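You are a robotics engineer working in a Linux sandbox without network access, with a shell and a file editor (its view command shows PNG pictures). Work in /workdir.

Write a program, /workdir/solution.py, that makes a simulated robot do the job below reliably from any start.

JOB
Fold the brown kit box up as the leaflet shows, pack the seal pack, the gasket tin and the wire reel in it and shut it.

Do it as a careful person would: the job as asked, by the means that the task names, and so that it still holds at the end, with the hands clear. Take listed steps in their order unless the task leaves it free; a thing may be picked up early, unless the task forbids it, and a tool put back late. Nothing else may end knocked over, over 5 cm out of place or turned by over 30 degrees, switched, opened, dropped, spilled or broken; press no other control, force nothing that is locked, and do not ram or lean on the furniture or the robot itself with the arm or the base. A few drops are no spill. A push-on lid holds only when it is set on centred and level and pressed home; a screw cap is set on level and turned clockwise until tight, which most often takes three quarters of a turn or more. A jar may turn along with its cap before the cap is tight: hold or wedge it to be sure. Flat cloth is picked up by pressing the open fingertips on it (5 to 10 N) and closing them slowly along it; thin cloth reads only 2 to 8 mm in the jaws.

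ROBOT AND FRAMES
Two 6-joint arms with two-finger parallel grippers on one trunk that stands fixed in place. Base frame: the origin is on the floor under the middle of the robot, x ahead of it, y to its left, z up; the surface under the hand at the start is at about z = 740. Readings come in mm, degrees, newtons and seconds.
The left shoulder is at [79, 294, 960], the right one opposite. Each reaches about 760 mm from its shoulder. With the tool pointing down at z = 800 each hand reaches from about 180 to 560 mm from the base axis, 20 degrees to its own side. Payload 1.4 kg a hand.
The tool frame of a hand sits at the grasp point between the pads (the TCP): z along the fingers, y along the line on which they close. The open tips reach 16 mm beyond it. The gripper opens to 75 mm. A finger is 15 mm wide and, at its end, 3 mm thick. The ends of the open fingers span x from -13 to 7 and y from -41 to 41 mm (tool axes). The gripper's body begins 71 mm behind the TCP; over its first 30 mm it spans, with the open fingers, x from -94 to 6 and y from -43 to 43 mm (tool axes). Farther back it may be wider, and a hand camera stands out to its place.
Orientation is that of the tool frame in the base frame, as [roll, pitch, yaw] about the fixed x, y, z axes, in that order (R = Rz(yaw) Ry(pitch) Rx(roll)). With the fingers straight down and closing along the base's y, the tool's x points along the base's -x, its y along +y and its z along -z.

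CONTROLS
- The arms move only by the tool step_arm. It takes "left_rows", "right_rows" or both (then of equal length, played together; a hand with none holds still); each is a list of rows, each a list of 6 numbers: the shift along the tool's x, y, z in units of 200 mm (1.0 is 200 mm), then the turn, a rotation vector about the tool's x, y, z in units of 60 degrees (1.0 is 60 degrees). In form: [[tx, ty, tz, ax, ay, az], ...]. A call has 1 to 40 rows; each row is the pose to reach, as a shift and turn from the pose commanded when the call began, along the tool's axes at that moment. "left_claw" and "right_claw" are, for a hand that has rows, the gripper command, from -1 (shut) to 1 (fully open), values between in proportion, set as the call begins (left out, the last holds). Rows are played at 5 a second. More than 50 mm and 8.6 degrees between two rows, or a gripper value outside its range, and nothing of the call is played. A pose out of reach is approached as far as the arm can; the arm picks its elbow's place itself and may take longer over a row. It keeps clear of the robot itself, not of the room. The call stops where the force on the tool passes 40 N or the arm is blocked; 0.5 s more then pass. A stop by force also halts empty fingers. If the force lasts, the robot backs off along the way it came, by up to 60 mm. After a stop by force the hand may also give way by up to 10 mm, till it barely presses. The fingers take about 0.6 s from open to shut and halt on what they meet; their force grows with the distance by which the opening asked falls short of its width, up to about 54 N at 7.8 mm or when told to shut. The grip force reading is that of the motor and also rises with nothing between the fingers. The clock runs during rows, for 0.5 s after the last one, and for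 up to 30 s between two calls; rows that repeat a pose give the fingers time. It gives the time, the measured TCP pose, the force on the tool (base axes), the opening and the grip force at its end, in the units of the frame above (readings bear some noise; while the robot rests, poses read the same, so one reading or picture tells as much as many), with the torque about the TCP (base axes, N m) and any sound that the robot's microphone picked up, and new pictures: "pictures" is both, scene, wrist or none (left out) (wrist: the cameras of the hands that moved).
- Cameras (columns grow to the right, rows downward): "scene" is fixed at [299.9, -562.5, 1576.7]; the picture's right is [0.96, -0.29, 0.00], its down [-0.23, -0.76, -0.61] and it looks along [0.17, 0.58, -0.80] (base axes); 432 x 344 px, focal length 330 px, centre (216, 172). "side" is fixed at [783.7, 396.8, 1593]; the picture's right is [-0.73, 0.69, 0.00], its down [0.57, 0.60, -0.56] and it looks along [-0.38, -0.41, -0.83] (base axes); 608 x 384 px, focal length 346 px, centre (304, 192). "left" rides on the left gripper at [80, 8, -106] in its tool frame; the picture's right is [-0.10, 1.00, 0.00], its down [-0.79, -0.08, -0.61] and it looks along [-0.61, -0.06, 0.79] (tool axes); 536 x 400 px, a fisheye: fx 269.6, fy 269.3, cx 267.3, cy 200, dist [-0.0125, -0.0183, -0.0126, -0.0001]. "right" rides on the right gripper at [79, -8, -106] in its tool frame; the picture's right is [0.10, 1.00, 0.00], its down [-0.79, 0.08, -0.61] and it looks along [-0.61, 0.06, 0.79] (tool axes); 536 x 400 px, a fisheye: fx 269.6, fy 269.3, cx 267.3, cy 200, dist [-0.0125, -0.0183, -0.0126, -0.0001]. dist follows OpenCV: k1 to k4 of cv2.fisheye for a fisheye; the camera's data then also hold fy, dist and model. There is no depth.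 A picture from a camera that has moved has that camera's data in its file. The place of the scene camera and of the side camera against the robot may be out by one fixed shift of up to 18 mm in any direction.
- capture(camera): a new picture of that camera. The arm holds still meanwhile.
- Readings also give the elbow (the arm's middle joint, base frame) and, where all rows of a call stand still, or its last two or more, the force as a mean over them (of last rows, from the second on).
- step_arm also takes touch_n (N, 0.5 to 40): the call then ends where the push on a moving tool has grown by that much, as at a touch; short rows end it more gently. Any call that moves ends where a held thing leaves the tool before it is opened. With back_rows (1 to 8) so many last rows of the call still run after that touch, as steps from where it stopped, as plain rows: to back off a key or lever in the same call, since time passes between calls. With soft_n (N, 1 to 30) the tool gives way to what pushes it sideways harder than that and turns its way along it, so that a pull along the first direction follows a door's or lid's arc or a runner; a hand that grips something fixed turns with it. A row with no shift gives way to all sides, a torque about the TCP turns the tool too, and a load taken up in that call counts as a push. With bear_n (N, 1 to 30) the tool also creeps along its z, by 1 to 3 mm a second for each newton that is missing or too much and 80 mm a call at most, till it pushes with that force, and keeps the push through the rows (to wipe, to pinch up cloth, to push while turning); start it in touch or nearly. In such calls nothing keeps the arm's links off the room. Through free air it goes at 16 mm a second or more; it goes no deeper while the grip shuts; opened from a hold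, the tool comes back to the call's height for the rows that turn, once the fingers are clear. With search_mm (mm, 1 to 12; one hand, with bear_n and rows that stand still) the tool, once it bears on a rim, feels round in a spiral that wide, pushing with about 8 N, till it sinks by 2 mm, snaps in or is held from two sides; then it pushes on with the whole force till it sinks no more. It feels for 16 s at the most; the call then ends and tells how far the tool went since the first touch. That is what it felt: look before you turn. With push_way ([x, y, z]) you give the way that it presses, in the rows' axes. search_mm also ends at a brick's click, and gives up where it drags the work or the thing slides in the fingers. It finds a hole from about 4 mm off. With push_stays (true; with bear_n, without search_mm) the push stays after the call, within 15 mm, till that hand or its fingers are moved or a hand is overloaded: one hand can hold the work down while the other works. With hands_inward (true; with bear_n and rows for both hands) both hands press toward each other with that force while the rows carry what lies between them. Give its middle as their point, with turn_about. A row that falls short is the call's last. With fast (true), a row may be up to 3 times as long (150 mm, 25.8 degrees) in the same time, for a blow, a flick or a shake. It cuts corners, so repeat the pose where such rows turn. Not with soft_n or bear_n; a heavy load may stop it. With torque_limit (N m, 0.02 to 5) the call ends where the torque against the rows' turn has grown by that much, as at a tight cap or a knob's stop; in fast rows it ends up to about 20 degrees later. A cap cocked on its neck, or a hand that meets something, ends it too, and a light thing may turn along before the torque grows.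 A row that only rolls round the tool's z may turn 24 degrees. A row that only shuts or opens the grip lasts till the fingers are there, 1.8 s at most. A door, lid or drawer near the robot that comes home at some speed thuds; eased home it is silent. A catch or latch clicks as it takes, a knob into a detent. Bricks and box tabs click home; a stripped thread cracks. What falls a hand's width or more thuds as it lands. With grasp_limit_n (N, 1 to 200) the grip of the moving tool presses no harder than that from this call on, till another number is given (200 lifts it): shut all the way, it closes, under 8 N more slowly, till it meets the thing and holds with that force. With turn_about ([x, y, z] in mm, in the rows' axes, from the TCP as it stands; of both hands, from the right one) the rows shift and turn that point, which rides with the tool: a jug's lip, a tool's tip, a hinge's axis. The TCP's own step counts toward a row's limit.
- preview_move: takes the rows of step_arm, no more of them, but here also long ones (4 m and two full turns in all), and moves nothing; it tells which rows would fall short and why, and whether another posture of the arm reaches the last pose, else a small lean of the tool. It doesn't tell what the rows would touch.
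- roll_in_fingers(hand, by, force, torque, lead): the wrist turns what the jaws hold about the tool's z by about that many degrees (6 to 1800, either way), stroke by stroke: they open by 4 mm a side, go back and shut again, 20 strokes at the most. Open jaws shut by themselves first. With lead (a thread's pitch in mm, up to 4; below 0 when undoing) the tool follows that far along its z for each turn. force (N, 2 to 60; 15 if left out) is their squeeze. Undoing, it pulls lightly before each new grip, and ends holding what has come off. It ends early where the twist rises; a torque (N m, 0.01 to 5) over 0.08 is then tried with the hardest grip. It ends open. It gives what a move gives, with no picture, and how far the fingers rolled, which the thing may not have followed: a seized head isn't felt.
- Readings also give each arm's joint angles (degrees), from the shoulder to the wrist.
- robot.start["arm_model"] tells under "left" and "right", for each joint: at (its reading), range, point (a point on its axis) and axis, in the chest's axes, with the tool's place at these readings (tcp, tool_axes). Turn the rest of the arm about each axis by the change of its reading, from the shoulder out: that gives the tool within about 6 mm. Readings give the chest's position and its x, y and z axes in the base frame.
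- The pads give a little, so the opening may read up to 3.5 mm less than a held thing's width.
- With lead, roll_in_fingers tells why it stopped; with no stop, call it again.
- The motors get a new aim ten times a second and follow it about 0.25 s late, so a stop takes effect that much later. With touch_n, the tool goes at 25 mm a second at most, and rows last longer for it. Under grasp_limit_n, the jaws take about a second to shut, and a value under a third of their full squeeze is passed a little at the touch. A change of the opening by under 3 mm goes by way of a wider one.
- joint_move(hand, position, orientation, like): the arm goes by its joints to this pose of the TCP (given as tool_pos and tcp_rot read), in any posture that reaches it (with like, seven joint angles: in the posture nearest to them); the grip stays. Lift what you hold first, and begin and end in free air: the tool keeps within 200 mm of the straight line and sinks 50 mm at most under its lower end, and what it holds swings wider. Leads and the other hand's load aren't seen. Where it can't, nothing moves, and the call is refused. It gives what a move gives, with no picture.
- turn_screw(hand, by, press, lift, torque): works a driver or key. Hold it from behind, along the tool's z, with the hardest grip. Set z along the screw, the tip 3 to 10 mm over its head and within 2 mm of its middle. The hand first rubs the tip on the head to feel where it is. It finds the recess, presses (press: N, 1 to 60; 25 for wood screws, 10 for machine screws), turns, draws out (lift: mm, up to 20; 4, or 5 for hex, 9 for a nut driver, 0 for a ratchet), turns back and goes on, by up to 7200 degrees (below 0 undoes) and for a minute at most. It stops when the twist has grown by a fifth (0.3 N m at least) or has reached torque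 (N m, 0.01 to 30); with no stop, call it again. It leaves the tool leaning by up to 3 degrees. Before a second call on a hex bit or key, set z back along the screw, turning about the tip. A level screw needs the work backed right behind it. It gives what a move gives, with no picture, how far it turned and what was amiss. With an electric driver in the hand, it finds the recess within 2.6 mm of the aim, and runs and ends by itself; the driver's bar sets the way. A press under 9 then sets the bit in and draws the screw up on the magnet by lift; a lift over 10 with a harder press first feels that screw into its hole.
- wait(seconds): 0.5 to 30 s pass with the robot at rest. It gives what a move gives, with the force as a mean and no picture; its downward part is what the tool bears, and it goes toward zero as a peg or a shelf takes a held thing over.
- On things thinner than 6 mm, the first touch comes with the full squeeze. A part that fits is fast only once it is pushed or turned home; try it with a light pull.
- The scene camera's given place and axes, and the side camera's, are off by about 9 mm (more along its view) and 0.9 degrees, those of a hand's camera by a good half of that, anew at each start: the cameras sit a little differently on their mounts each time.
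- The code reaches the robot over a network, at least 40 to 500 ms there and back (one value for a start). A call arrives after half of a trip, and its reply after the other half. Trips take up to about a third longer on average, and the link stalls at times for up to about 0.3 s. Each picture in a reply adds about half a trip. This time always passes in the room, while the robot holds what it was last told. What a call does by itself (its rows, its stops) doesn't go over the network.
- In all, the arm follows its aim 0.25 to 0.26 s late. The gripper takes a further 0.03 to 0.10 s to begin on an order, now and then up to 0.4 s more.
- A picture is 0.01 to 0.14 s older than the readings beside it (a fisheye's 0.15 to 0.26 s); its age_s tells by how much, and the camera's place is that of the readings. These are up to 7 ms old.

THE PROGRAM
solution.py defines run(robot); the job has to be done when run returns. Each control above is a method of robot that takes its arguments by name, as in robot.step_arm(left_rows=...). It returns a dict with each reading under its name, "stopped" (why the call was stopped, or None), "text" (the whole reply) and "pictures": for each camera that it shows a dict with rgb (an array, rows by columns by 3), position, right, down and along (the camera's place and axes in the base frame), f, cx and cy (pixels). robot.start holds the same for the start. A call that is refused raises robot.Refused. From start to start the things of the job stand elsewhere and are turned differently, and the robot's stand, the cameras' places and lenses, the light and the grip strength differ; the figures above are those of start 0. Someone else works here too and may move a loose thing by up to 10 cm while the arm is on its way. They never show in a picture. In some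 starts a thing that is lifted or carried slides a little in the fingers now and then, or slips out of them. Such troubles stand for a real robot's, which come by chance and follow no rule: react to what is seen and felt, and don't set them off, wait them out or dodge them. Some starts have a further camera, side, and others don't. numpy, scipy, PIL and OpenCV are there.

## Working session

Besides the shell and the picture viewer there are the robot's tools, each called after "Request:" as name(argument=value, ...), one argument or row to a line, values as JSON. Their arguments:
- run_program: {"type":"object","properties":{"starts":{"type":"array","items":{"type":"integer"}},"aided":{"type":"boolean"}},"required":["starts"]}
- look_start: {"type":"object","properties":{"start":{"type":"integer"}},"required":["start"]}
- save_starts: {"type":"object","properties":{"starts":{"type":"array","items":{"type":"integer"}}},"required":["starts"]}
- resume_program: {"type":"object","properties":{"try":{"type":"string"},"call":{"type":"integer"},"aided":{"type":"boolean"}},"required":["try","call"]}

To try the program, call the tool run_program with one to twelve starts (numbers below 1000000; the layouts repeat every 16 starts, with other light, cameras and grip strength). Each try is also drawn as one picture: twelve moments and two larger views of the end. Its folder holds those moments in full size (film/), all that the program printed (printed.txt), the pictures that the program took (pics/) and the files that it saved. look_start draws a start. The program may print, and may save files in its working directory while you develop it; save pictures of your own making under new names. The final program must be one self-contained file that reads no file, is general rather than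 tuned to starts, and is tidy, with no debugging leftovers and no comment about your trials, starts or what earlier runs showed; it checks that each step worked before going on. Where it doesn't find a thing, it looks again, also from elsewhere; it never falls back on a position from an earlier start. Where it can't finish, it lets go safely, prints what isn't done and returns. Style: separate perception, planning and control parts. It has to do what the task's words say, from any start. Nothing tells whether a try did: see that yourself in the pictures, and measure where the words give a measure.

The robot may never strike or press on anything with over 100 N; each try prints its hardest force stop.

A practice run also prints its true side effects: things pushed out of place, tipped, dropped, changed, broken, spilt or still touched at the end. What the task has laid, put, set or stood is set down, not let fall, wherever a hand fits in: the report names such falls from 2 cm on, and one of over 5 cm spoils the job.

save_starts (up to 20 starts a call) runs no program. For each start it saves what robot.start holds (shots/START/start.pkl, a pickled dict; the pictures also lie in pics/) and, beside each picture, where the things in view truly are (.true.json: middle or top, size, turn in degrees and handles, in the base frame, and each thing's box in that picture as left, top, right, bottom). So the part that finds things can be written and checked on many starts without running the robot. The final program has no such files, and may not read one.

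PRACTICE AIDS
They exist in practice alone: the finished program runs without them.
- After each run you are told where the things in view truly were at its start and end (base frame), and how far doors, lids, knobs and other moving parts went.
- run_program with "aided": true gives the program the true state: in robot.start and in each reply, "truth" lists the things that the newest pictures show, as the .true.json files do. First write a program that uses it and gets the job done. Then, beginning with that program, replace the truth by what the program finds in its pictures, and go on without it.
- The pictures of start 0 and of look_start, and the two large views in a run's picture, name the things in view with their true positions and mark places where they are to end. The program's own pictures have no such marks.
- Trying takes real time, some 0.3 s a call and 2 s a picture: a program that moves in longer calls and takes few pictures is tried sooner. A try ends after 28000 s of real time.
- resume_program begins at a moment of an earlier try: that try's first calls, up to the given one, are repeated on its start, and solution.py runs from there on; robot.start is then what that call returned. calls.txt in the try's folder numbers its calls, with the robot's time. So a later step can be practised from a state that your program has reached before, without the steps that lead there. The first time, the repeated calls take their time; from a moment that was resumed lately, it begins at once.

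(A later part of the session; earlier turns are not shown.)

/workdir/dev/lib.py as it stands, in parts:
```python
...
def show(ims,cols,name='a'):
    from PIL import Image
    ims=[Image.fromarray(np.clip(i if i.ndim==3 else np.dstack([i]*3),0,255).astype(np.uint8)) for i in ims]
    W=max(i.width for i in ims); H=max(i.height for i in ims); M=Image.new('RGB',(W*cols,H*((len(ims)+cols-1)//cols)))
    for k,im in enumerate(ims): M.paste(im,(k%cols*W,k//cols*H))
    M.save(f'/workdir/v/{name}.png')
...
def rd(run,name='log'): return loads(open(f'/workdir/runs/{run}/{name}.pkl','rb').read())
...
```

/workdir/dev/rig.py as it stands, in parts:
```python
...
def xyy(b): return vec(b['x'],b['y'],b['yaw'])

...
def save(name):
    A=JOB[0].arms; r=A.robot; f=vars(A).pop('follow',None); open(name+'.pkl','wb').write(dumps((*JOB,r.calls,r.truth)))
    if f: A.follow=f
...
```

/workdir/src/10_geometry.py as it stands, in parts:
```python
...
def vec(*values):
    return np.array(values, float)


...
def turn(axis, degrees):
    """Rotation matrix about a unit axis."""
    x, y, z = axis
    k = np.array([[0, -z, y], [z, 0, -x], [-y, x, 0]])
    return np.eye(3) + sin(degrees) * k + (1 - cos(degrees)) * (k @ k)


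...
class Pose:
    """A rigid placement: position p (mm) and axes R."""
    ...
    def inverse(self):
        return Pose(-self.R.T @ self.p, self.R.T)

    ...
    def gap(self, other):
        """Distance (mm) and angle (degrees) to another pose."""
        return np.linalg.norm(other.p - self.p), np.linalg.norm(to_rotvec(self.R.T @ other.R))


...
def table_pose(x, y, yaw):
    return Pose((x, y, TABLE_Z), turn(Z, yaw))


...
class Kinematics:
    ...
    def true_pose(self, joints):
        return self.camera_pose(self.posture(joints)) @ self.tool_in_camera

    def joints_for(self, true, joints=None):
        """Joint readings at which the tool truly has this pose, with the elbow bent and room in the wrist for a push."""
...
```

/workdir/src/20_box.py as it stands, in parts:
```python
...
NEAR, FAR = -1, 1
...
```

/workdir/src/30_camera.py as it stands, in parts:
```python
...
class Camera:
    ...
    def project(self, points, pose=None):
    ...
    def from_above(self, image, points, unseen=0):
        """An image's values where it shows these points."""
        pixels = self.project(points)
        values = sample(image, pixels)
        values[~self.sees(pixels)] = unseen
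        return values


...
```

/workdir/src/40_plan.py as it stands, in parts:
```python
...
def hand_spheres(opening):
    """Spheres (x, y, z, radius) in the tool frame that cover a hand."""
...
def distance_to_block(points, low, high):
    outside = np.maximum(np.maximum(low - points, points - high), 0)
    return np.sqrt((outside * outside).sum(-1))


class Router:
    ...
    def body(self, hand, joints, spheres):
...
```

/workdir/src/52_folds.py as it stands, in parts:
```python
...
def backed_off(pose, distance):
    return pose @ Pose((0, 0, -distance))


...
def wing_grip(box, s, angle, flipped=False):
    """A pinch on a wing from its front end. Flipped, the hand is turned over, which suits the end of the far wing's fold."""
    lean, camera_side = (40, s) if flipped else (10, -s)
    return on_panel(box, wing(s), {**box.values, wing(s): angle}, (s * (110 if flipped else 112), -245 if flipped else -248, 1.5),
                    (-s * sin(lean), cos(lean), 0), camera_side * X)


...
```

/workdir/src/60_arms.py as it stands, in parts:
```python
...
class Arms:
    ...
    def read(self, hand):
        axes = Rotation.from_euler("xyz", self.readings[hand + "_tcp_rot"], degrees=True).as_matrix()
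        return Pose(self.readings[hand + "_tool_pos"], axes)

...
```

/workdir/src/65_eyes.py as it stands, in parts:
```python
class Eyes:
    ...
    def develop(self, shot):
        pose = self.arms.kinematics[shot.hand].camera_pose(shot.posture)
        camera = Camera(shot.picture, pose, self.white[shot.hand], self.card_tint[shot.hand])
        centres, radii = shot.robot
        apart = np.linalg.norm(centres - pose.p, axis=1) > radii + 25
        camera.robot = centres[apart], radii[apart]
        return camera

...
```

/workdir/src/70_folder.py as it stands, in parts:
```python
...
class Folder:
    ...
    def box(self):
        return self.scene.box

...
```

View /workdir/runs/064_start4/film.png

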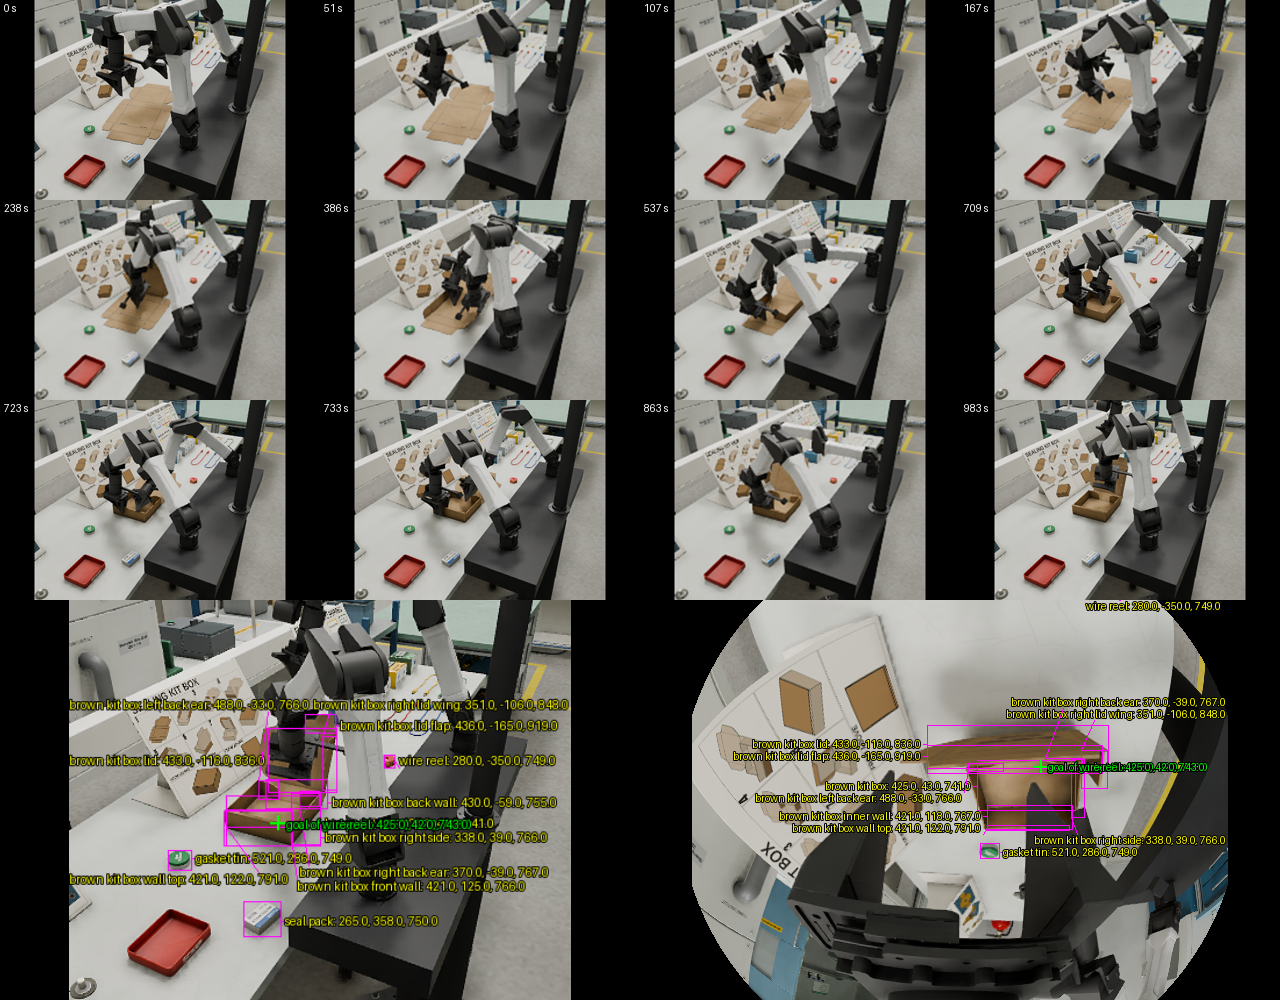

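```bash
cd /workdir; sed -n '300,308p;316,323p' runs/064_start4/calls.txt | cut -c1-400; ls runs/064_start4 runs/064_start4/film; cat src/40_plan.py src/50_views.py
```

```text
300 846.8 s capture
301 847.7 s capture
302 857.6 s step_arm
303 860.7 s step_arm
304 862.9 s step_arm
305 864.9 s step_arm
306 867.3 s step_arm
307 869.3 s step_arm
308 875.7 s step_arm
316 890.4 s capture
317 905.9 s step_arm
318 909.0 s step_arm
319 911.1 s step_arm
320 912.9 s step_arm
321 915.4 s step_arm
322 917.4 s step_arm
323 923.1 s step_arm
runs/064_start4:
at_115.pkl
at_134.pkl
at_156.pkl
at_170.pkl
at_184.pkl
at_198.pkl
at_212.pkl
at_226.pkl
at_245.pkl
at_272.pkl
at_286.pkl
at_301.pkl
at_316.pkl
at_331.pkl
at_346.pkl
at_37.pkl
at_69.pkl
at_83.pkl
calls.txt
dev.txt
film
film.png
ins.pkl
log.pkl
pics
printed.txt
solution.py
state_0.pkl
state_1.pkl
state_2.pkl
state_3.pkl
state_4.pkl
state_5.pkl
state_6.pkl
state_7.pkl
state_8.pkl
state_9.pkl
trace.pkl

runs/064_start4/film:
00_0s.png
01_51s.png
02_107s.png
03_167s.png
04_238s.png
05_386s.png
06_537s.png
07_709s.png
08_723s.png
09_733s.png
10_863s.png
11_983s.png


# ---------------------------------------------------------------- planning: free paths

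def hand_spheres(opening):
    """Spheres (x, y, z, radius) in the tool frame that cover a hand."""
    spheres = [(x, y, -86, 19) for x in (-79, -44, -9) for y in (-28, 0, 28)]
    spheres += [(-44, 0, z, 31) for z in (-118, -145, -175)]
    spheres += [(x, 0, -122, 9) for x in (0, 20, 40, 60)] + [(83, 0, -117, 20)]
    for sign in (-1, 1):
        spheres += [(x, sign * (opening / 2 + 12), -64, 13) for x in (-84, -64, -44, -24, -4)]
        for height, radius in ((3, 3), (10, 4), (20, 5), (32, 6), (46, 8), (60, 9)):
            for x in np.linspace(6 - radius, min(6 - radius, radius - 0.87 * height), 1 + height // 15):
                spheres.append((x, sign * (opening / 2 + 0.8 * radius), 16 - height, radius))
    return np.array(spheres, float)


def distance_to_block(points, low, high):
    outside = np.maximum(np.maximum(low - points, points - high), 0)
    return np.sqrt((outside * outside).sum(-1))


class Router:
    """Finds joint paths on which the arms keep clear of each other, their stand, the table and what is on it."""

    STAND = (vec(-100, -415, 830), vec(202, 415, 896))
    MARGIN = 14

    def __init__(self, kinematics):
        self.kinematics = kinematics
        self.blocks = []

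    def avoid(self, box, table, places):
        """Keeps the arms off the box, the leaflet and the items at these places."""
        self.blocks = [(box.panels[name].inverse(), panel.outline.min(0) - CARD / 2 * Z, panel.outline.max(0) + CARD / 2 * Z)
                       for name, panel in PANELS.items()]
        for item, place in places.items():
            half = vec(item.length, item.width, 0) / 2
            self.blocks.append((place.inverse(), -half, half + item.height * Z))
        if table is not None:
            leaflet = table_pose(table.foot[0], 0, -math.degrees(math.atan(table.foot[1]))) @ Pose(R=turn(Y, 35))
            self.blocks.append((leaflet.inverse(), vec(0, -450, 0), vec(200, 300, 330)))

    def rest(self, hand):
        """Joints that hold a hand up on its own side."""
        y = 250 if hand == "left" else -250
        return self.kinematics[hand].solve(Pose((370, y, 930), tool_axes((0.25, 0, -1), -X)))[0]

    def body(self, hand, joints, spheres):
        kinematics = self.kinematics[hand]
        read, points, axes = kinematics.chain(joints)
        true = kinematics.true_pose(joints)
        points = points + true.p - read.p
        wrist = true((-44, 0, -166))
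        motor = axes[4] * np.sign(axes[4] @ (points[4] - wrist))
        arm = [wrist + motor * 45, wrist + motor * 68] + [points[3] + (points[2] - points[3]) * k / 7 for k in range(8)]
        return np.vstack([true(spheres[:, :3]), arm]), np.r_[spheres[:, 3], 35, 35, 44, [37] * 7]

    def room(self, body, floor=TABLE_Z + CARD):
        """Clearance of an arm from the floor under it, the stand and the things to avoid."""
        centres, radii = body
        gaps = [centres[:, 2] - floor, distance_to_block(centres, *self.STAND)]
        gaps += [distance_to_block(frame(centres), low, high) for frame, low, high in self.blocks]
        return (np.min(gaps, 0) - radii).min()

    @staticmethod
    def apart(a, b):
        return (np.linalg.norm(a[0][:, None] - b[0], axis=-1) - a[1][:, None] - b[1]).min()

    def raised(self, hand, joints, height):
        """Joints with the tool this much higher, leaning outwards where the wrist needs it."""
        kinematics = self.kinematics[hand]
        tool, _, axes = kinematics.chain(joints)
        for lean in (0, 10, 20, 30):
            higher, miss = kinematics.solve(Pose(tool.p + height * Z, turn(axes[3], -lean) @ tool.R), joints)
            if miss < 1:
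                break
        return higher

    def route(self, hand, start, goal, height, by_rest=False):
        """Joint angles in steps of at most 5 degrees."""
        stops = [start, goal]
        if height:
            tops = [self.kinematics[hand].chain(q)[0].p[2] for q in stops]
            stops[1:1] = [self.raised(hand, q, max(0, min(tops) + height - top)) for q, top in zip(stops, tops)]
        if by_rest:
            stops.insert(len(stops) // 2, self.rest(hand))
        path = [start]
        for a, b in zip(stops, stops[1:]):
            steps = max(math.ceil((np.abs(b - a) * (1.3, 1.3, 1.3, 1, 1, 0.7)).max() / 5), 1)
            path += [a + (b - a) * k / steps for k in range(1, steps + 1)]
        return path

    def plan(self, now, goals, spheres):
        """Equally long joint paths for both arms; an arm without a goal stays."""
        routes = {}
        for hand in HANDS:
            options = [(0, False), (50, False), (110, False), (180, False), (80, True), (180, True)]
            paths = (self.route(hand, now[hand], goals[hand], *o) for o in options) if hand in goals else [[now[hand]]]
            scored = []
            for path in paths:
                bodies = [self.body(hand, joints, spheres[hand]) for joints in path]
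                rooms = [self.room(body) for body in bodies]
                scored.append((min(rooms) - min(self.MARGIN, rooms[0], rooms[-1]), path, bodies))
            best = max(score for score, _, _ in scored)
            routes[hand] = [(path, bodies) for score, path, bodies in scored if score >= min(best, -1)]
        choices = []
        for left, left_bodies in routes["left"]:
            for right, right_bodies in routes["right"]:
                steps, gap = self.interleave(left_bodies, right_bodies)
                plan = {"left": [left[i] for i, _ in steps], "right": [right[j] for _, j in steps]}
                choices.append((min(gap, -1), -len(steps), plan))
                if gap >= -1:
                    break
            if choices[-1][0] >= -1:
                break
        return max(choices, key=lambda choice: choice[:2])[2]

    def interleave(self, left, right):
        """Steps through two paths, one arm waiting for the other where needed, and the clearance that is missing."""
        gaps = np.array([[self.apart(a, b) for b in right] for a in left])
        gaps -= min(2 * self.MARGIN, gaps[0, 0], gaps[-1, -1])
        cost = np.full((len(left) + 1, len(right) + 1), np.inf)
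        cost[0, 0] = 0
        for i in range(len(left)):
            for j in range(len(right)):
                cost[i + 1, j + 1] = 1 + min(gaps[i, j], 0) ** 2 + min(cost[i, j], cost[i, j + 1], cost[i + 1, j])
        steps = [(len(left) - 1, len(right) - 1)]
        while steps[0] != (0, 0):
            i, j = steps[0]
            steps.insert(0, min([(i - 1, j - 1), (i - 1, j), (i, j - 1)], key=lambda s: cost[s[0] + 1, s[1] + 1]))
        return steps, min(gaps[step] for step in steps)


# ---------------------------------------------------------------- planning: where the hands go

def hand_pose(frame, place, along, camera_side, point=TIP, force=None):
    """The tool pose that puts a point of the fingers at a place; all is given in a frame."""
    R = tool_axes(along, camera_side)
    pose = frame @ Pose(np.asarray(place, float) - R @ point, R)
    return pose if force is None else Push(pose, frame.R @ force, point)


def view(frame, u, v, z, lean_u, lean_v, swing):
    """A pose for looking; the camera is swung anticlockwise from the robot's side of the hand."""
    return hand_pose(frame, (u, v, z), (lean_u, lean_v, -1), turn(Z, swing) @ -X)


def view_pair(frame, u, v, z, lean_u, lean_v, swing):
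    """Mirrored poses for both hands, leaning inwards and with the cameras swung outwards."""
    return {hand: view(frame, u, m * v, z, lean_u, -m * lean_v, -m * swing) for hand, m in zip(HANDS, (1, -1))}


def survey_views(shift=0):
    """High views that together cover the table."""
    frame = table_pose(400 + shift, -50, 0)
    return [view_pair(frame, *values) for values in
            ((0, 400, 200, 0.1, 0, 90), (20, 200, 190, 0.15, 0.2, 80), (10, 170, 220, 0.45, 0, 0))]


def calibration_views(blank):
    """Varied close views of the flat blank."""
    frame = table_pose(max(blank["x"], 420), blank["y"] - 30, 0)
    return [view_pair(frame, *values) for values in
            ((-40, 120, 130, 0.1, 0.6, 50), (20, 120, 110, 0.4, 0.5, 10), (-80, 130, 110, 0.1, 0.2, -30),
             (-80, 110, 90, -0.1, 0.9, 70), (-50, 150, 160, 0.1, 0.1, 70))]


def box_views(box):
    """Pairs of views from which the box can be measured, the best first."""
    if box["back wall"] + box["lid"] > 100:
        pairs = (((30, 110, 140, 0, -0.5, -80), (-40, -130, 180, 0.15, 0.3, -30)),
                 ((-60, 150, 120, 0.3, -0.7, 0), (-10, -150, 130, 0, 0.5, -20)))
    elif box["back wall"] + box["lid"] > 22:
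        pairs = (((-40, 20, 140, 0.1, -0.6, -50), (-80, -250, 200, 0.3, 0.15, 0)),
                 ((-80, -60, 125, 0.3, -0.6, 10), (20, -250, 240, 0.2, 0.2, 70)))
    else:
        pairs = (((-90, 130, 125, 0.1, -0.4, -20), (30, -130, 120, 0.1, 0.25, 70)),
                 ((20, 130, 130, 0, -0.5, -60), (-80, -160, 110, 0.2, 0.1, -10)))
    frame = table_pose(np.clip(box["x"], 385, 470), box["y"], 0)
    return [{hand: view(frame, *values) for hand, values in zip(HANDS, pair)} for pair in pairs]


def item_view(place):
    """A view from just above an item."""
    x, y = place.p[:2]
    return hand_pose(table_pose(max(x - 15, 300), y, 0), (0, 0, 95), (0.15, 0, -1), Y if y > -50 else -Y)
```

```bash
cd /workdir; cat > /tmp/a.py <<'E'
exec(open('/workdir/dev/lib.py').read())
for run,at in (('064_start4','at_301'),('064_start4','at_316'),('064_start15','state_9'),('064_start13','state_9'),('064_start6','state_9'),('064_start1','state_9'),('064_start14','state_9')):
    job,k,c,T=rd(run,at); S=job.scene; A=job.arms; box=S.box; R=A.router
    print(run,'foot',S.table.foot,'box',xyy(box),box['back wall'],box['lid'])
    for fl,ang in ((False,0),(False,70),(False,145),(True,80),(True,158)):
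        g=wing_grip(box,FAR,ang,fl); 
        for P in (backed_off(g,70),g):
            q=A.kinematics['right'].joints_for(P); b=R.body('right',q,hand_spheres(45))
            fr,lo,hi=R.blocks[-1]; d=distance_to_block(fr(b[0]),lo,hi)-b[1]; i=d.argmin()
            print('   ',fl,ang,q.round(),'leaf %.0f'%d[i],i,len(d),b[0][i].round(),'miss',vec(*A.kinematics['right'].true_pose(q).gap(P)))
E
python3 /tmp/a.py; python3 -c "
from PIL import Image
im=Image.open('/workdir/runs/064_start4/film/10_863s.png'); print(im.size); im.resize((im.width*2,im.height*2)).save('/workdir/v/a.png')"
```

```text
064_start4 foot (np.float64(592.4000000000001), np.float64(0.1600000000000003)) box [418.2  23.4  -1.9] 30.617731398284597 29.72749343439105
    False 0 [-3. 66. 28. 86. 42. 33.] leaf 56 60 69 [ 627. -358. 1029.] miss [14.2 42.3]
    False 0 [ 8. 67. 28. 77. 59.  9.] leaf 44 17 69 [ 610. -235.  917.] miss [2.7 8.9]
    False 70 [ 17.  53.  28.  86.  69. -55.] leaf 144 22 69 [ 531. -170.  948.] miss [1.9 5.3]
    False 70 [ 20.  57.  36.  78.  70. -51.] leaf 111 22 69 [ 528. -146.  881.] miss [0. 0.]
    False 145 [  19.   13.   97.   47.   72. -116.] leaf 194 22 69 [ 475. -158.  953.] miss [0.9 5.5]
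    False 145 [  22.   20.  103.   34.   72. -116.] leaf 153 22 69 [ 485. -130.  890.] miss [0.4 2.3]
    True 80 [ 21.  47.  40.  86.  95. 116.] leaf 151 43 69 [ 532. -127.  953.] miss [ 3.3 11.8]
    True 80 [ 21.  55.  42.  86.  96. 116.] leaf 115 43 69 [ 525. -139.  881.] miss [0.6 3.8]
    True 158 [ 19.   1. 119.  17.  91.  51.] leaf 219 22 69 [ 415. -180.  917.] miss [0. 0.]
    True 158 [ 19.  14. 117.   5.  91.  51.] leaf 155 22 69 [ 457. -170.  862.] miss [0. 0.]
064_start4 foot (np.float64(592.4000000000001), np.float64(0.1600000000000003)) box [416.7  27.2  -0.2] 32.803295548777186 28.641021075977076
    False 0 [-2. 66. 28. 86. 43. 44.] leaf 58 60 69 [ 628. -348. 1030.] miss [15.5 53. ]
    False 0 [ 9. 66. 28. 76. 60.  9.] leaf 47 17 69 [ 613. -224.  924.] miss [ 3.4 11. ]
    False 70 [ 17.  53.  28.  86.  66. -63.] leaf 145 22 69 [ 535. -156.  952.] miss [ 3.9 12. ]
    False 70 [ 21.  61.  28.  82.  71. -51.] leaf 111 22 69 [ 532. -136.  884.] miss [0.2 0.6]
    False 145 [  20.   15.   94.   49.   73. -116.] leaf 193 22 69 [ 479. -148.  956.] miss [0.9 6. ]
    False 145 [  23.   21.  100.   36.   73. -116.] leaf 153 22 69 [ 488. -121.  892.] miss [0.5 3. ]
    True 80 [ 23.  48.  37.  86.  96. 116.] leaf 152 43 69 [ 535. -115.  955.] miss [ 3.8 13.2]
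    True 80 [ 22.  55.  40.  86.  97. 116.] leaf 115 43 69 [ 528. -128.  884.] miss [1.  4.5]
    True 158 [ 21.   2. 116.  19.  92.  50.] leaf 218 22 69 [ 419. -173.  920.] miss [0. 0.]
    True 158 [ 20.  16. 115.   7.  92.  50.] leaf 154 22 69 [ 461. -162.  865.] miss [0. 0.]
064_start15 foot (np.float64(538.0), np.float64(-0.0799999999999999)) box [414.5  17.    0.1] 26.40835576457958 20.545123097562872
    False 0 [-9. 68. 28. 86. 41. -5.] leaf 57 17 69 [ 614. -325.  934.] miss [ 6.8 17. ]
    False 0 [-5. 76. 28. 86. 33. -9.] leaf 17 17 69 [ 611. -274.  865.] miss [ 7.9 16. ]
    False 70 [  3.  51.  43.  86.  55. -66.] leaf 120 22 69 [ 535. -215.  925.] miss [1.2 4. ]
    False 70 [  7.  54.  50.  77.  55. -63.] leaf 86 22 69 [ 531. -176.  865.] miss [0. 0.]
    False 145 [   3.   10.  112.   38.   59. -116.] leaf 169 22 69 [ 479. -209.  932.] miss [ 2.9 15.7]
    False 145 [   8.   19.  114.   26.   58. -116.] leaf 127 22 69 [ 488. -165.  877.] miss [ 1.8 10.2]
    True 80 [  8.  45.  50.  86.  84. 107.] leaf 125 43 69 [ 534. -174.  938.] miss [1.8 6.2]
    True 80 [  9.  51.  56.  81.  84. 107.] leaf 90 43 69 [ 526. -170.  866.] miss [0. 0.]
    True 158 [ -0.   4. 127.  11.  69.  44.] leaf 196 22 69 [ 418. -221.  891.] miss [0. 0.]
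    True 158 [  4.  19. 123.  -1.  71.  48.] leaf 131 22 69 [ 460. -197.  841.] miss [0. 0.]
064_start13 foot (np.float64(649.5), np.float64(0.13000000000000028)) box [409.8  34.7  -0. ] 30.659434330413802 21.921867906698566
    False 0 [-8. 70. 28. 86. 31.  3.] leaf 90 60 69 [ 629. -376.  998.] miss [13. 27.]
    False 0 [ 3. 70. 28. 80. 52.  5.] leaf 85 17 69 [ 610. -236.  899.] miss [2.6 8.5]
    False 70 [ 10.  52.  35.  86.  62. -57.] leaf 189 22 69 [ 530. -180.  937.] miss [1.1 3.6]
    False 70 [ 14.  55.  44.  76.  62. -55.] leaf 159 22 69 [ 526. -146.  874.] miss [0. 0.]
    False 145 [  11.   11.  105.   43.   65. -116.] leaf 239 22 69 [ 473. -170.  944.] miss [1.5 8.9]
    False 145 [  15.   19.  109.   31.   65. -116.] leaf 201 16 69 [ 504. -263.  966.] miss [0.7 4.5]
    True 80 [ 15.  46.  45.  86.  90. 116.] leaf 199 43 69 [ 529. -138.  947.] miss [2.4 7.9]
    True 80 [ 15.  53.  48.  84.  91. 115.] leaf 163 43 69 [ 521. -140.  875.] miss [0. 0.]
    True 158 [ 10.   1. 125.  13.  81.  50.] leaf 264 22 69 [ 413. -189.  905.] miss [0. 0.]
    True 158 [ 12.  16. 121.   1.  82.  51.] leaf 202 22 69 [ 455. -169.  852.] miss [0. 0.]
064_start6 foot (np.float64(619.6), np.float64(-0.15999999999999998)) box [416.2  30.1   5.4] 27.87970497445393 22.406726078595675
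    False 0 [-3. 65. 28. 77. 51. -0.] leaf 138 17 69 [ 635. -284.  962.] miss [ 7.4 24.2]
    False 0 [ 2. 71. 28. 77. 51. -0.] leaf 101 17 69 [ 631. -234.  902.] miss [ 5.1 16.7]
    False 70 [  7.  54.  33.  86.  61. -67.] leaf 183 22 69 [ 556. -181.  934.] miss [2.9 9.7]
    False 70 [ 11.  63.  30.  86.  61. -65.] leaf 148 22 69 [ 549. -145.  871.] miss [0.8 2.8]
    False 145 [   8.   16.  101.   44.   66. -116.] leaf 229 22 69 [ 502. -179.  938.] miss [ 3.2 19.4]
    False 145 [  13.   23.  105.   32.   65. -116.] leaf 187 22 69 [ 507. -138.  881.] miss [ 2.4 14.7]
    True 80 [ 12.  49.  43.  86.  90. 105.] leaf 187 43 69 [ 552. -139.  944.] miss [ 3.3 11.2]
    True 80 [ 12.  57.  42.  86.  90. 104.] leaf 151 43 69 [ 544. -139.  871.] miss [0.9 2.8]
    True 158 [  4.   9. 119.  16.  73.  39.] leaf 258 43 69 [ 456. -161.  928.] miss [0. 0.]
    True 158 [  7.  22. 115.   5.  75.  42.] leaf 193 43 69 [ 496. -136.  876.] miss [0. 0.]
064_start1 foot (np.float64(696.0), np.float64(1.6653345369377348e-16)) box [456.1  21.6   1.2] 28.47025518827208 24.031623553461426
    False 0 [-3. 64. 28. 69. 49. 10.] leaf 157 17 69 [ 647. -305.  967.] miss [ 8.1 26.8]
    False 0 [ 2. 70. 28. 68. 50. 11.] leaf 124 17 69 [ 646. -257.  907.] miss [ 6.1 19.8]
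    False 70 [  5.  57.  28.  86.  49. -82.] leaf 208 22 69 [ 578. -186.  940.] miss [ 7.4 25.2]
    False 70 [ 12.  63.  28.  78.  61. -55.] leaf 173 22 69 [ 575. -159.  875.] miss [2.  6.5]
    False 145 [   9.   20.   94.   44.   64. -116.] leaf 254 22 69 [ 524. -184.  942.] miss [ 2.  12.2]
    False 145 [  13.   27.   98.   33.   63. -116.] leaf 213 22 69 [ 533. -147.  884.] miss [1.3 8. ]
    True 80 [ 13.  54.  31.  86.  88. 113.] leaf 213 43 69 [ 578. -150.  947.] miss [ 4.2 13.8]
    True 80 [ 13.  62.  31.  86.  89. 112.] leaf 177 43 69 [ 571. -152.  875.] miss [1.7 5.7]
    True 158 [  7.  11. 114.  14.  77.  47.] leaf 281 22 69 [ 464. -203.  903.] miss [0. 0.]
    True 158 [  9.  25. 109.   5.  78.  49.] leaf 217 22 69 [ 505. -182.  850.] miss [0. 0.]
064_start14 foot (np.float64(663.0), np.float64(0.10000000000000026)) box [450.1  34.8   1. ] 26.931156353700548 23.164158509472934
    False 0 [-3. 65. 28. 74. 50.  6.] leaf 102 17 69 [ 644. -298.  956.] miss [ 7.3 24.1]
    False 0 [ 2. 71. 28. 73. 51.  7.] leaf 74 17 69 [ 642. -248.  898.] miss [ 5.4 17.5]
    False 70 [  8.  57.  28.  86.  61. -61.] leaf 165 22 69 [ 573. -187.  933.] miss [3.  9.9]
    False 70 [ 12.  65.  28.  83.  61. -59.] leaf 136 22 69 [ 569. -151.  870.] miss [1.4 4.4]
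    False 145 [   9.   19.   98.   44.   64. -116.] leaf 214 22 69 [ 518. -180.  938.] miss [ 2.3 14.2]
    False 145 [  13.   27.  101.   34.   64. -116.] leaf 177 22 69 [ 527. -140.  880.] miss [1.6 9.7]
    True 80 [ 13.  51.  40.  86.  89. 110.] leaf 177 43 69 [ 572. -145.  944.] miss [ 4.  13.4]
    True 80 [ 13.  59.  39.  86.  90. 109.] leaf 141 43 69 [ 565. -144.  872.] miss [1.6 5.4]
    True 158 [  7.  11. 117.  15.  78.  45.] leaf 239 22 69 [ 457. -196.  898.] miss [0. 0.]
    True 158 [ 10.  25. 112.   6.  79.  47.] leaf 177 22 69 [ 499. -174.  846.] miss [0. 0.]
(640, 400)
```

View /workdir/v/a.png

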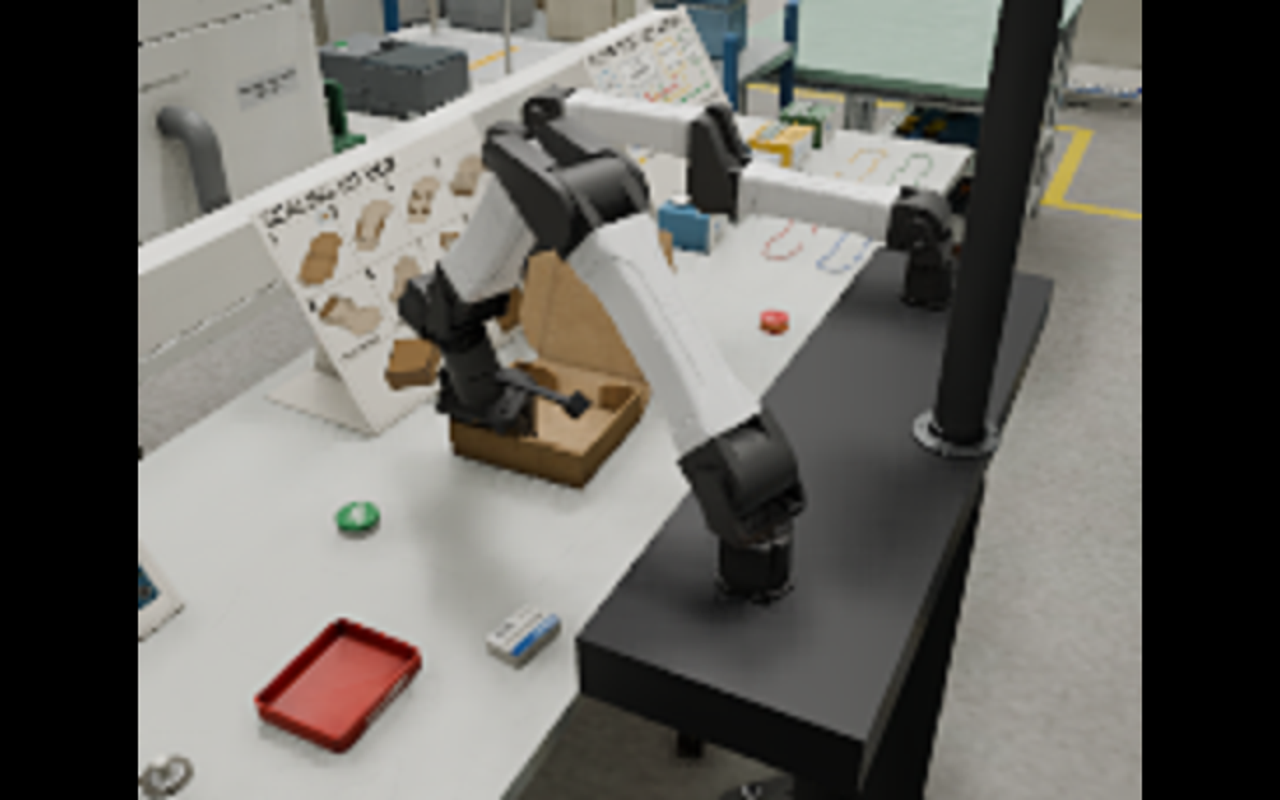

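```bash
cd /workdir; cat src/10_geometry.py
```

```text
import math
from collections import namedtuple
from contextlib import contextmanager, suppress
from functools import cached_property, partial

import cv2
import numpy as np
from scipy.optimize import least_squares
from scipy.spatial.transform import Rotation

HANDS = ("left", "right")
TABLE_Z = 740.0
X, Y, Z = np.eye(3)
TIP = np.array([3.0, 0, 16])  # between the fingertips, in the tool frame


def other_hand(hand):
    return HANDS[1 - HANDS.index(hand)]


# ---------------------------------------------------------------- geometry

def vec(*values):
    return np.array(values, float)


def unit(v):
    v = np.asarray(v, float)
    return v / np.linalg.norm(v)


def sin(degrees):
    return math.sin(math.radians(degrees))


def cos(degrees):
    return math.cos(math.radians(degrees))


def turn(axis, degrees):
    """Rotation matrix about a unit axis."""
    x, y, z = axis
    k = np.array([[0, -z, y], [z, 0, -x], [-y, x, 0]])
    return np.eye(3) + sin(degrees) * k + (1 - cos(degrees)) * (k @ k)


def from_rotvec(degrees):
    angle = math.sqrt(degrees[0] ** 2 + degrees[1] ** 2 + degrees[2] ** 2)
    return turn(np.asarray(degrees) / angle, angle) if angle > 1e-9 else np.eye(3)


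def to_rotvec(matrix):
    return Rotation.from_matrix(matrix).as_rotvec(degrees=True)


class Pose:
    """A rigid placement: position p (mm) and axes R."""

    force, point = np.zeros(3), TIP

    def __init__(self, p=(0, 0, 0), R=None):
        self.p = np.array(p, float)
        self.R = np.eye(3) if R is None else R

    def __matmul__(self, other):
        return Pose(self.p + self.R @ other.p, self.R @ other.R)

    def __call__(self, points):
        return np.asarray(points, float) @ self.R.T + self.p

    def inverse(self):
        return Pose(-self.R.T @ self.p, self.R.T)

    def shifted(self, shift):
        return Pose(self.p + shift, self.R)

    def towards(self, other, share):
        return Pose(self.p + (other.p - self.p) * share,
                    self.R @ from_rotvec(to_rotvec(self.R.T @ other.R) * share))

    def gap(self, other):
        """Distance (mm) and angle (degrees) to another pose."""
        return np.linalg.norm(other.p - self.p), np.linalg.norm(to_rotvec(self.R.T @ other.R))


class Push(Pose):
    """A tool pose at which a point of the fingers is to exert a force (N)."""

    def __init__(self, pose, force, point=TIP):
        super().__init__(pose.p, pose.R)
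        self.force = np.array(force, float)
        self.point = point


def small_pose(six):
    return Pose(six[:3], from_rotvec(six[3:6]))


def table_pose(x, y, yaw):
    return Pose((x, y, TABLE_Z), turn(Z, yaw))


def tool_axes(along, camera_side):
    """Tool axes with the fingers along one direction and the camera towards another."""
    z = unit(along)
    x = unit(np.asarray(camera_side, float) - z * np.dot(camera_side, z))
    return np.column_stack([x, np.cross(z, x), z])


class Kinematics:
    """One arm as its motors see it, and a calibrated map to where the tool truly is."""

    # prior spread of: joint zeros, sag per N m, foot of the arm, camera mount
    SPREAD = np.array([2.5] * 6 + [0.05, 0.08, 0.08, 0.6, 0.6, 0.2] + [6] * 3 + [0.6] * 3 + [5] * 3 + [0.5] * 3)

    STIFFNESS = vec(80, 80, 80, 10, 10, 10)  # N m per radian

    def __init__(self, start, hand):
        model = start["arm_model"][hand]
        used = [i for i, axis in enumerate(model["axis"]) if np.linalg.norm(axis) > 0.5]
        chest = Pose(start["chest position"], np.array(start["chest axes"]).T)
        self.used = used
        self.home = np.array(model["at"])[used]
        self.limits = np.array(model["range"])[used]
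        self.points = chest(np.array(model["point"])[used])
        self.axes = [unit(chest.R @ model["axis"][i]) for i in used]
        axes = Rotation.from_matrix(chest.R @ np.array(model["tool_axes"]).T).as_matrix()
        self.tool = Pose(chest(model["tcp"]), axes)
        self.errors = np.zeros(len(self.SPREAD))
        self.mount = Pose()
        self.tool_in_camera = Pose()

    def chain(self, joints):
        """Tool pose, and a point and the direction of each joint's axis."""
        R, t, points, axes = np.eye(3), np.zeros(3), [], []
        for point, axis, angle in zip(self.points, self.axes, joints - self.home):
            p, a = R @ point + t, R @ axis
            step = turn(a, angle)
            R, t = step @ R, step @ (t - p) + p
            points.append(p)
            axes.append(a)
        return Pose(t, R) @ self.tool, np.array(points), np.array(axes)

    def solve(self, pose, joints=None, spare=0):
        """Joint angles for a pose, and by how much they miss it. At a limit the tool leans about its fingertips."""
        joints = np.array(self.home if joints is None else joints, float)
        low, high = self.limits[:, 0] + spare, self.limits[:, 1] - spare
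        weights = np.ones(6)
        for _ in range(40):
            tool, points, axes = self.chain(joints)
            tip = tool(TIP)
            miss = np.r_[pose(TIP) - tip, 3.5 * to_rotvec(pose.R @ tool.R.T)]
            jacobian = np.vstack([np.cross(axes, tip - points).T, 200 * axes.T]) * weights[:, None]
            for _ in range(4):
                step = np.degrees(np.linalg.solve(jacobian.T @ jacobian + 30 * np.eye(6), jacobian.T @ (miss * weights)))
                held = ((joints >= high) & (step > 0)) | ((joints <= low) & (step < 0))
                if not held.any():
                    break
                jacobian[:, np.flatnonzero(held)[-1]] = 0
                jacobian[3:] *= 0.1 / weights[3]
                weights[3:] = 0.1
            joints = np.clip(joints + step * min(1, 20 / (np.abs(step).max() + 1e-9)), low, high)
            if np.abs(step).max() < 0.02:
                break
        return joints, np.linalg.norm(miss)

    def posture(self, joints):
        """Joint angles together with the rough gravity torque on each joint."""
        tool, points, axes = self.chain(joints)
        masses = [(tool((-44, 0, -110)), 10, 6), (points[3], 12, 3), (points[2], 16, 2)]
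        torques = np.zeros(6)
        for centre, weight, carried_by in masses:
            arms = centre - points[:carried_by]
            torques[:carried_by] += weight * (arms[:, 0] * axes[:carried_by, 1] - arms[:, 1] * axes[:carried_by, 0]) / 1000
        return joints, torques

    def camera_pose(self, posture, errors=None):
        errors = self.errors if errors is None else errors
        joints, torques = posture
        tool = self.chain(joints + errors[:6] + errors[6:12] * torques)[0]
        centre = Pose((400, 0, 800))
        foot = centre @ small_pose(errors[12:18]) @ centre.inverse()
        return foot @ tool @ Pose(errors[18:21]) @ self.mount @ Pose(R=from_rotvec(errors[21:24]))

    def true_pose(self, joints):
        return self.camera_pose(self.posture(joints)) @ self.tool_in_camera

    def joints_for(self, true, joints=None):
        """Joint readings at which the tool truly has this pose, with the elbow bent and room in the wrist for a push."""
        spare = vec(2, 2, 26, 2, 2, 2)
        joints = self.solve(true, joints, spare)[0]
        for _ in range(3):
            spare[3] = 2 + max(0, self.strain(joints, true)[3])
            joints = self.solve(self.chain(joints)[0] @ self.true_pose(joints).inverse() @ true, joints, spare)[0]
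        return joints

    def strain(self, joints, push):
        """How far the soft joints give way (degrees) during a push."""
        tool, points, axes = self.chain(joints)
        return np.degrees(np.cross(axes, (tool(push.point) - points) / 1000) @ push.force / self.STIFFNESS)

    def force_for(self, joints, shift):
        """The force that it takes to move the tips by this much against the soft joints."""
        tool, points, axes = self.chain(joints)
        levers = np.cross(axes, tool(TIP) - points)
        return np.linalg.solve(levers.T @ (levers / self.STIFFNESS[:, None]), shift) * 1000

    def pushing(self, joints, push):
        """The command under which the tool stays at these joints during a push."""
        return self.chain(np.clip(joints + self.strain(joints, push), *(self.limits + (0.5, -0.5)).T))[0]
```

```bash
cd /workdir; cat src/30_camera.py | sed -n 1,110p; cat > /tmp/a.py <<'E'
exec(open('/workdir/dev/lib.py').read())
run='064_start4'
job,k,c,T=rd(run,'at_301'); S=job.scene; L=rd(run); R=job.arms.router
fr,lo,hi=R.blocks[-1]; F=fr.inverse(); ims=[]
for e in L[:6]:
    cam=S.eyes.develop(e['shot']); im=np.clip(cam.rgb,0,255).astype(np.uint8).copy()
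    P=np.vstack([F([(0,y,z) for y in np.arange(-450,301,10) for z in (0,110,220,330)]),F([(0,y,z) for y in (-450,-300,0,300) for z in range(0,330,10)])])
    for p in cam.project(P): 
        if np.isfinite(p).all() and abs(p).max()<2000: cv2.circle(im,(int(p[0]),int(p[1])),1,(255,0,255),-1)
    ims.append(im)
show(ims,3)
E
python3 /tmp/a.py
```

```text
# ---------------------------------------------------------------- perception

class Camera:
    """A picture with its lens and its place. Colours are balanced, so that the table is grey."""

    def __init__(self, picture, pose=None, white=(1, 1, 1), card_tint=0.3):
        self.rgb = (picture["rgb"] / np.asarray(white)).astype(np.float32)
        self.card_tint = card_tint
        self.robot = np.zeros((0, 3)), np.zeros(0)
        axes = np.column_stack([picture["right"], picture["down"], picture["along"]])
        self.pose = pose or Pose(picture["position"], Rotation.from_matrix(axes).as_matrix())
        self.focal = vec(picture["f"], picture.get("fy", picture["f"]))
        self.centre = vec(picture["cx"], picture["cy"])
        self.fisheye = picture["dist"] if picture.get("model") == "fisheye" else None

    @cached_property
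    def tints(self):
        """Per pixel: the logarithms of red over blue and of red over green."""
        logs = np.log(cv2.GaussianBlur(self.rgb, (0, 0), 0.7) + 6)
        return logs[..., :1] - logs[..., :0:-1]

    @cached_property
    def card(self):
        """Per pixel: from 1 on brown card to -1 on anything else."""
        warm, red = self.tints[..., 0], self.tints[..., 1]
        shade = np.log(np.maximum(0.8 * np.percentile(self.brightness, 92) / (self.brightness + 6), 1))
        brown = np.minimum((warm - 0.2 * shade) / self.card_tint, 1)
        brown *= np.clip(2.5 - np.abs(red - 0.42 * warm) / (0.04 + 0.1 * np.abs(warm)), 0, 1)
        return np.clip((brown - 0.5) / 0.4, -1, 1).astype(np.float32)

    @cached_property
    def brightness(self):
        return cv2.GaussianBlur(self.rgb, (0, 0), 0.7).max(-1)

    @cached_property
    def darkness(self):
        """Per pixel: the logarithm of how much darker it is than card that lies flat."""
        lit = self.brightness[self.card > 0.5]
        return np.log((np.percentile(lit, 75) if len(lit) else 150) / (self.brightness + 3)).astype(np.float32)

    @cached_property
    def clear(self):
        """Per pixel: 1, or 0 where it is too dark to tell what is there."""
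        return ((self.brightness > 0.28 * np.percentile(self.brightness, 92)) | (self.card > 0.5)).astype(np.float32)

    def _stretch(self, angle):
        k, a2 = self.fisheye, angle * angle
        return 1 + a2 * (k[0] + a2 * (k[1] + a2 * (k[2] + a2 * k[3])))

    def project(self, points, pose=None):
        pose = pose or self.pose
        local = (points - pose.p) @ pose.R
        if self.fisheye is None:
            return local[..., :2] / np.maximum(local[..., 2:], 1e-3) * self.focal + self.centre
        radius = np.hypot(local[..., 0], local[..., 1]) + 1e-9
        angle = np.minimum(np.arctan2(radius, local[..., 2]), 1.35)
        return local[..., :2] * (angle * self._stretch(angle) / radius)[..., None] * self.focal + self.centre

    def local_rays(self, pixels):
        m = (np.asarray(pixels, float) - self.centre) / self.focal
        radius = np.linalg.norm(m, axis=-1) + 1e-9
        angle = np.arctan(radius)
        if self.fisheye is not None:
            for _ in range(12):
                angle = np.minimum(radius / self._stretch(angle), 1.4)
        return np.concatenate([m * (np.sin(angle) / radius)[..., None], np.cos(angle)[..., None]], -1)

    def on_level(self, pixels, z):
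        rays = self.local_rays(pixels) @ self.pose.R.T
        return self.pose.p + rays * ((z - self.pose.p[2]) / rays[..., 2])[..., None]

    def sees(self, pixels, margin=6):
        rows, columns = self.rgb.shape[:2]
        inside = ((pixels > margin) & (pixels < (columns - margin, rows - margin))).all(-1)
        if self.fisheye is not None:
            inside &= np.linalg.norm(pixels - self.centre, axis=-1) < 260 - margin
        return inside

    def shows(self, points):
        """Which points lie in the picture with no part of the robot before them."""
        rays = points - self.pose.p
        lengths = np.linalg.norm(rays, axis=-1, keepdims=True)
        centres = self.robot[0] - self.pose.p
        along = np.clip((rays / lengths) @ centres.T, 0, lengths)
        nearest = (centres ** 2).sum(1) - 2 * along * ((rays / lengths) @ centres.T) + along ** 2
        return self.sees(self.project(points)) & (nearest > self.robot[1] ** 2).all(-1)

    def from_above(self, image, points, unseen=0):
        """An image's values where it shows these points."""
        pixels = self.project(points)
        values = sample(image, pixels)
        values[~self.sees(pixels)] = unseen
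        return values


def ramp(values, low, high):
    return np.clip((values - low) / (high - low), 0, 1).astype(np.float32)


def level_grid(xs, ys, height):
    return np.stack(np.broadcast_arrays(xs[:, None], ys, TABLE_Z + height), -1)


def white_of(cameras):
    """The colour cast of one camera, from the table in its pictures; overexposed spots count last."""
    grid = level_grid(np.arange(360, 580, 5), np.arange(-500, 400, 5), 0).reshape(-1, 3)
    colours = []
    for camera in cameras:
        seen = camera.from_above(camera.rgb, grid)
```

View /workdir/v/a.png

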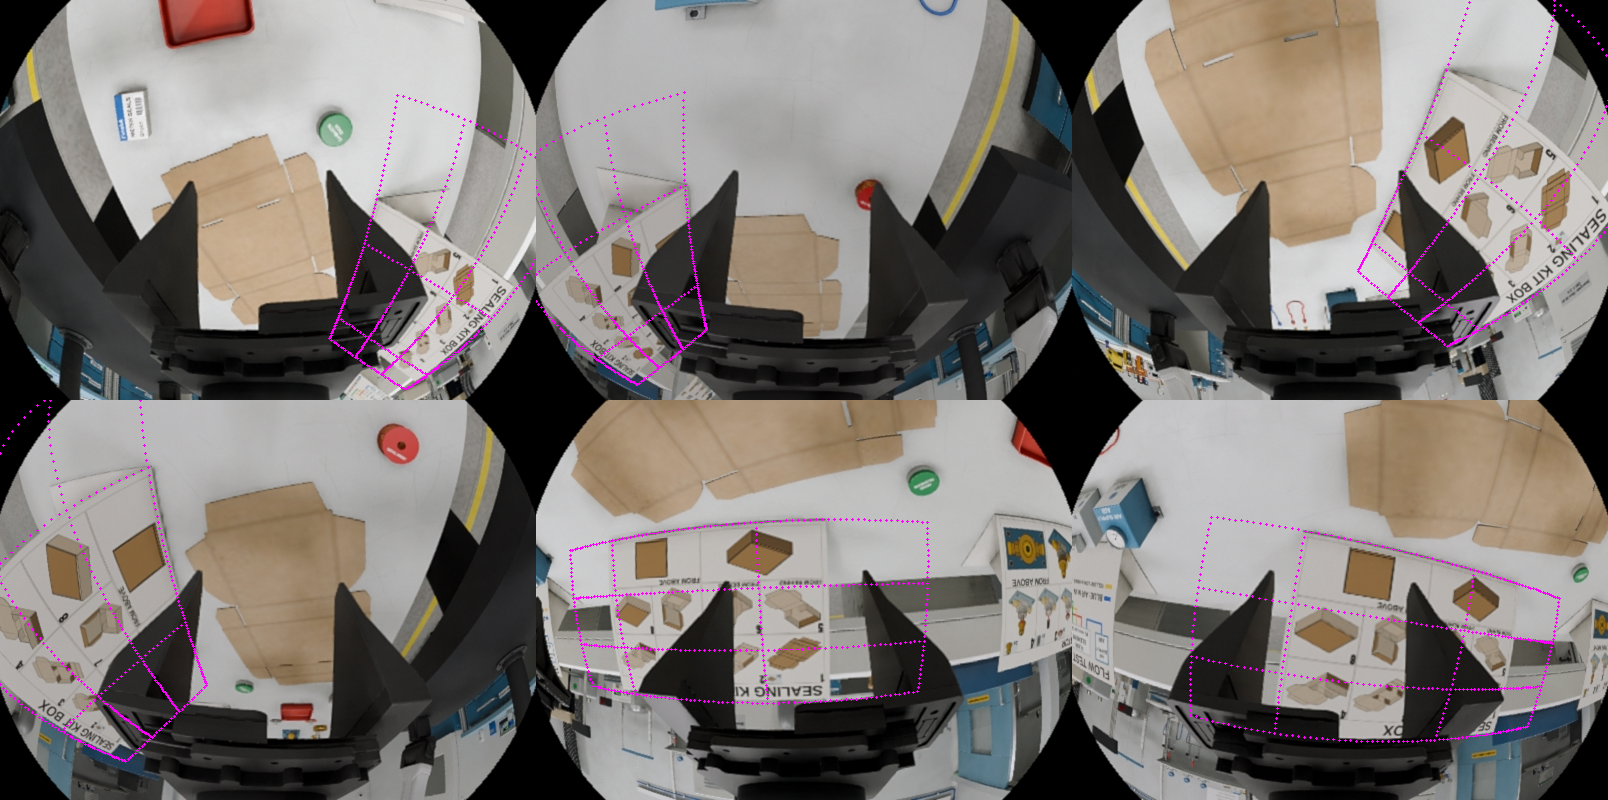

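```bash
cd /workdir; cat > /tmp/a.py <<'E'
exec(open('/workdir/dev/lib.py').read())
ims=[]
for run in ('064_start4','064_start15','064_start6','064_start13'):
    job,k,c,T=rd(run,'state_1'); S=job.scene; L=rd(run); t=S.table
    cams=[S.eyes.develop(e['shot']) for e in L[:6]]
    ys,zs=np.arange(-450,300,2.),np.arange(0,400,2.)
    G=np.stack(np.broadcast_arrays(0*zs[:,None],ys,zs[:,None]),-1)
    res=[]
    for lean in range(14,44,2):
        F=table_pose(t.foot[0],0,-math.degrees(math.atan(t.foot[1])))@Pose(R=turn(Y,lean)); P=F(G)
        I=[(c.from_above(c.card,P),c.from_above(c.clear,P)>.5) for c in cams]
        s=0
        for i in range(6):
            for j in range(i):
                m=I[i][1]&I[j][1]; a=I[i][0][m]>0; b=I[j][0][m]>0; s+=(a&b).sum()
        res.append(s)
    best=14+2*int(np.argmax(res)); print(run,t.foot,best,res)
    F=table_pose(t.foot[0],0,-math.degrees(math.atan(t.foot[1])))@Pose(R=turn(Y,best)); P=F(G)
    ims+=[c.from_above(c.rgb,P)[::-1,::-1] for c in cams[2:]]
show(ims,4)
E
python3 /tmp/a.py
```

```text
064_start4 (np.float64(592.4000000000001), np.float64(0.1600000000000003)) 28 [np.int64(16358), np.int64(17816), np.int64(19633), np.int64(22355), np.int64(24179), np.int64(26651), np.int64(31219), np.int64(34779), np.int64(32822), np.int64(29184), np.int64(26805), np.int64(26774), np.int64(27199), np.int64(26573), np.int64(25357)]
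064_start15 (np.float64(538.0), np.float64(-0.0799999999999999)) 30 [np.int64(15050), np.int64(16217), np.int64(17814), np.int64(19637), np.int64(22280), np.int64(24660), np.int64(26863), np.int64(30030), np.int64(31276), np.int64(29038), np.int64(26041), np.int64(24500), np.int64(23774), np.int64(22658), np.int64(21203)]
064_start6 (np.float64(619.6), np.float64(-0.15999999999999998)) 30 [np.int64(23686), np.int64(25526), np.int64(27819), np.int64(30938), np.int64(33556), np.int64(36235), np.int64(41328), np.int64(47095), np.int64(47502), np.int64(42689), np.int64(39201), np.int64(38578), np.int64(40365), np.int64(41725), np.int64(41306)]
064_start13 (np.float64(649.5), np.float64(0.13000000000000028)) 28 [np.int64(21528), np.int64(23466), np.int64(25800), np.int64(27395), np.int64(28977), np.int64(32504), np.int64(37841), np.int64(42408), np.int64(41282), np.int64(36751), np.int64(32900), np.int64(30635), np.int64(30418), np.int64(31036), np.int64(31698)]
```

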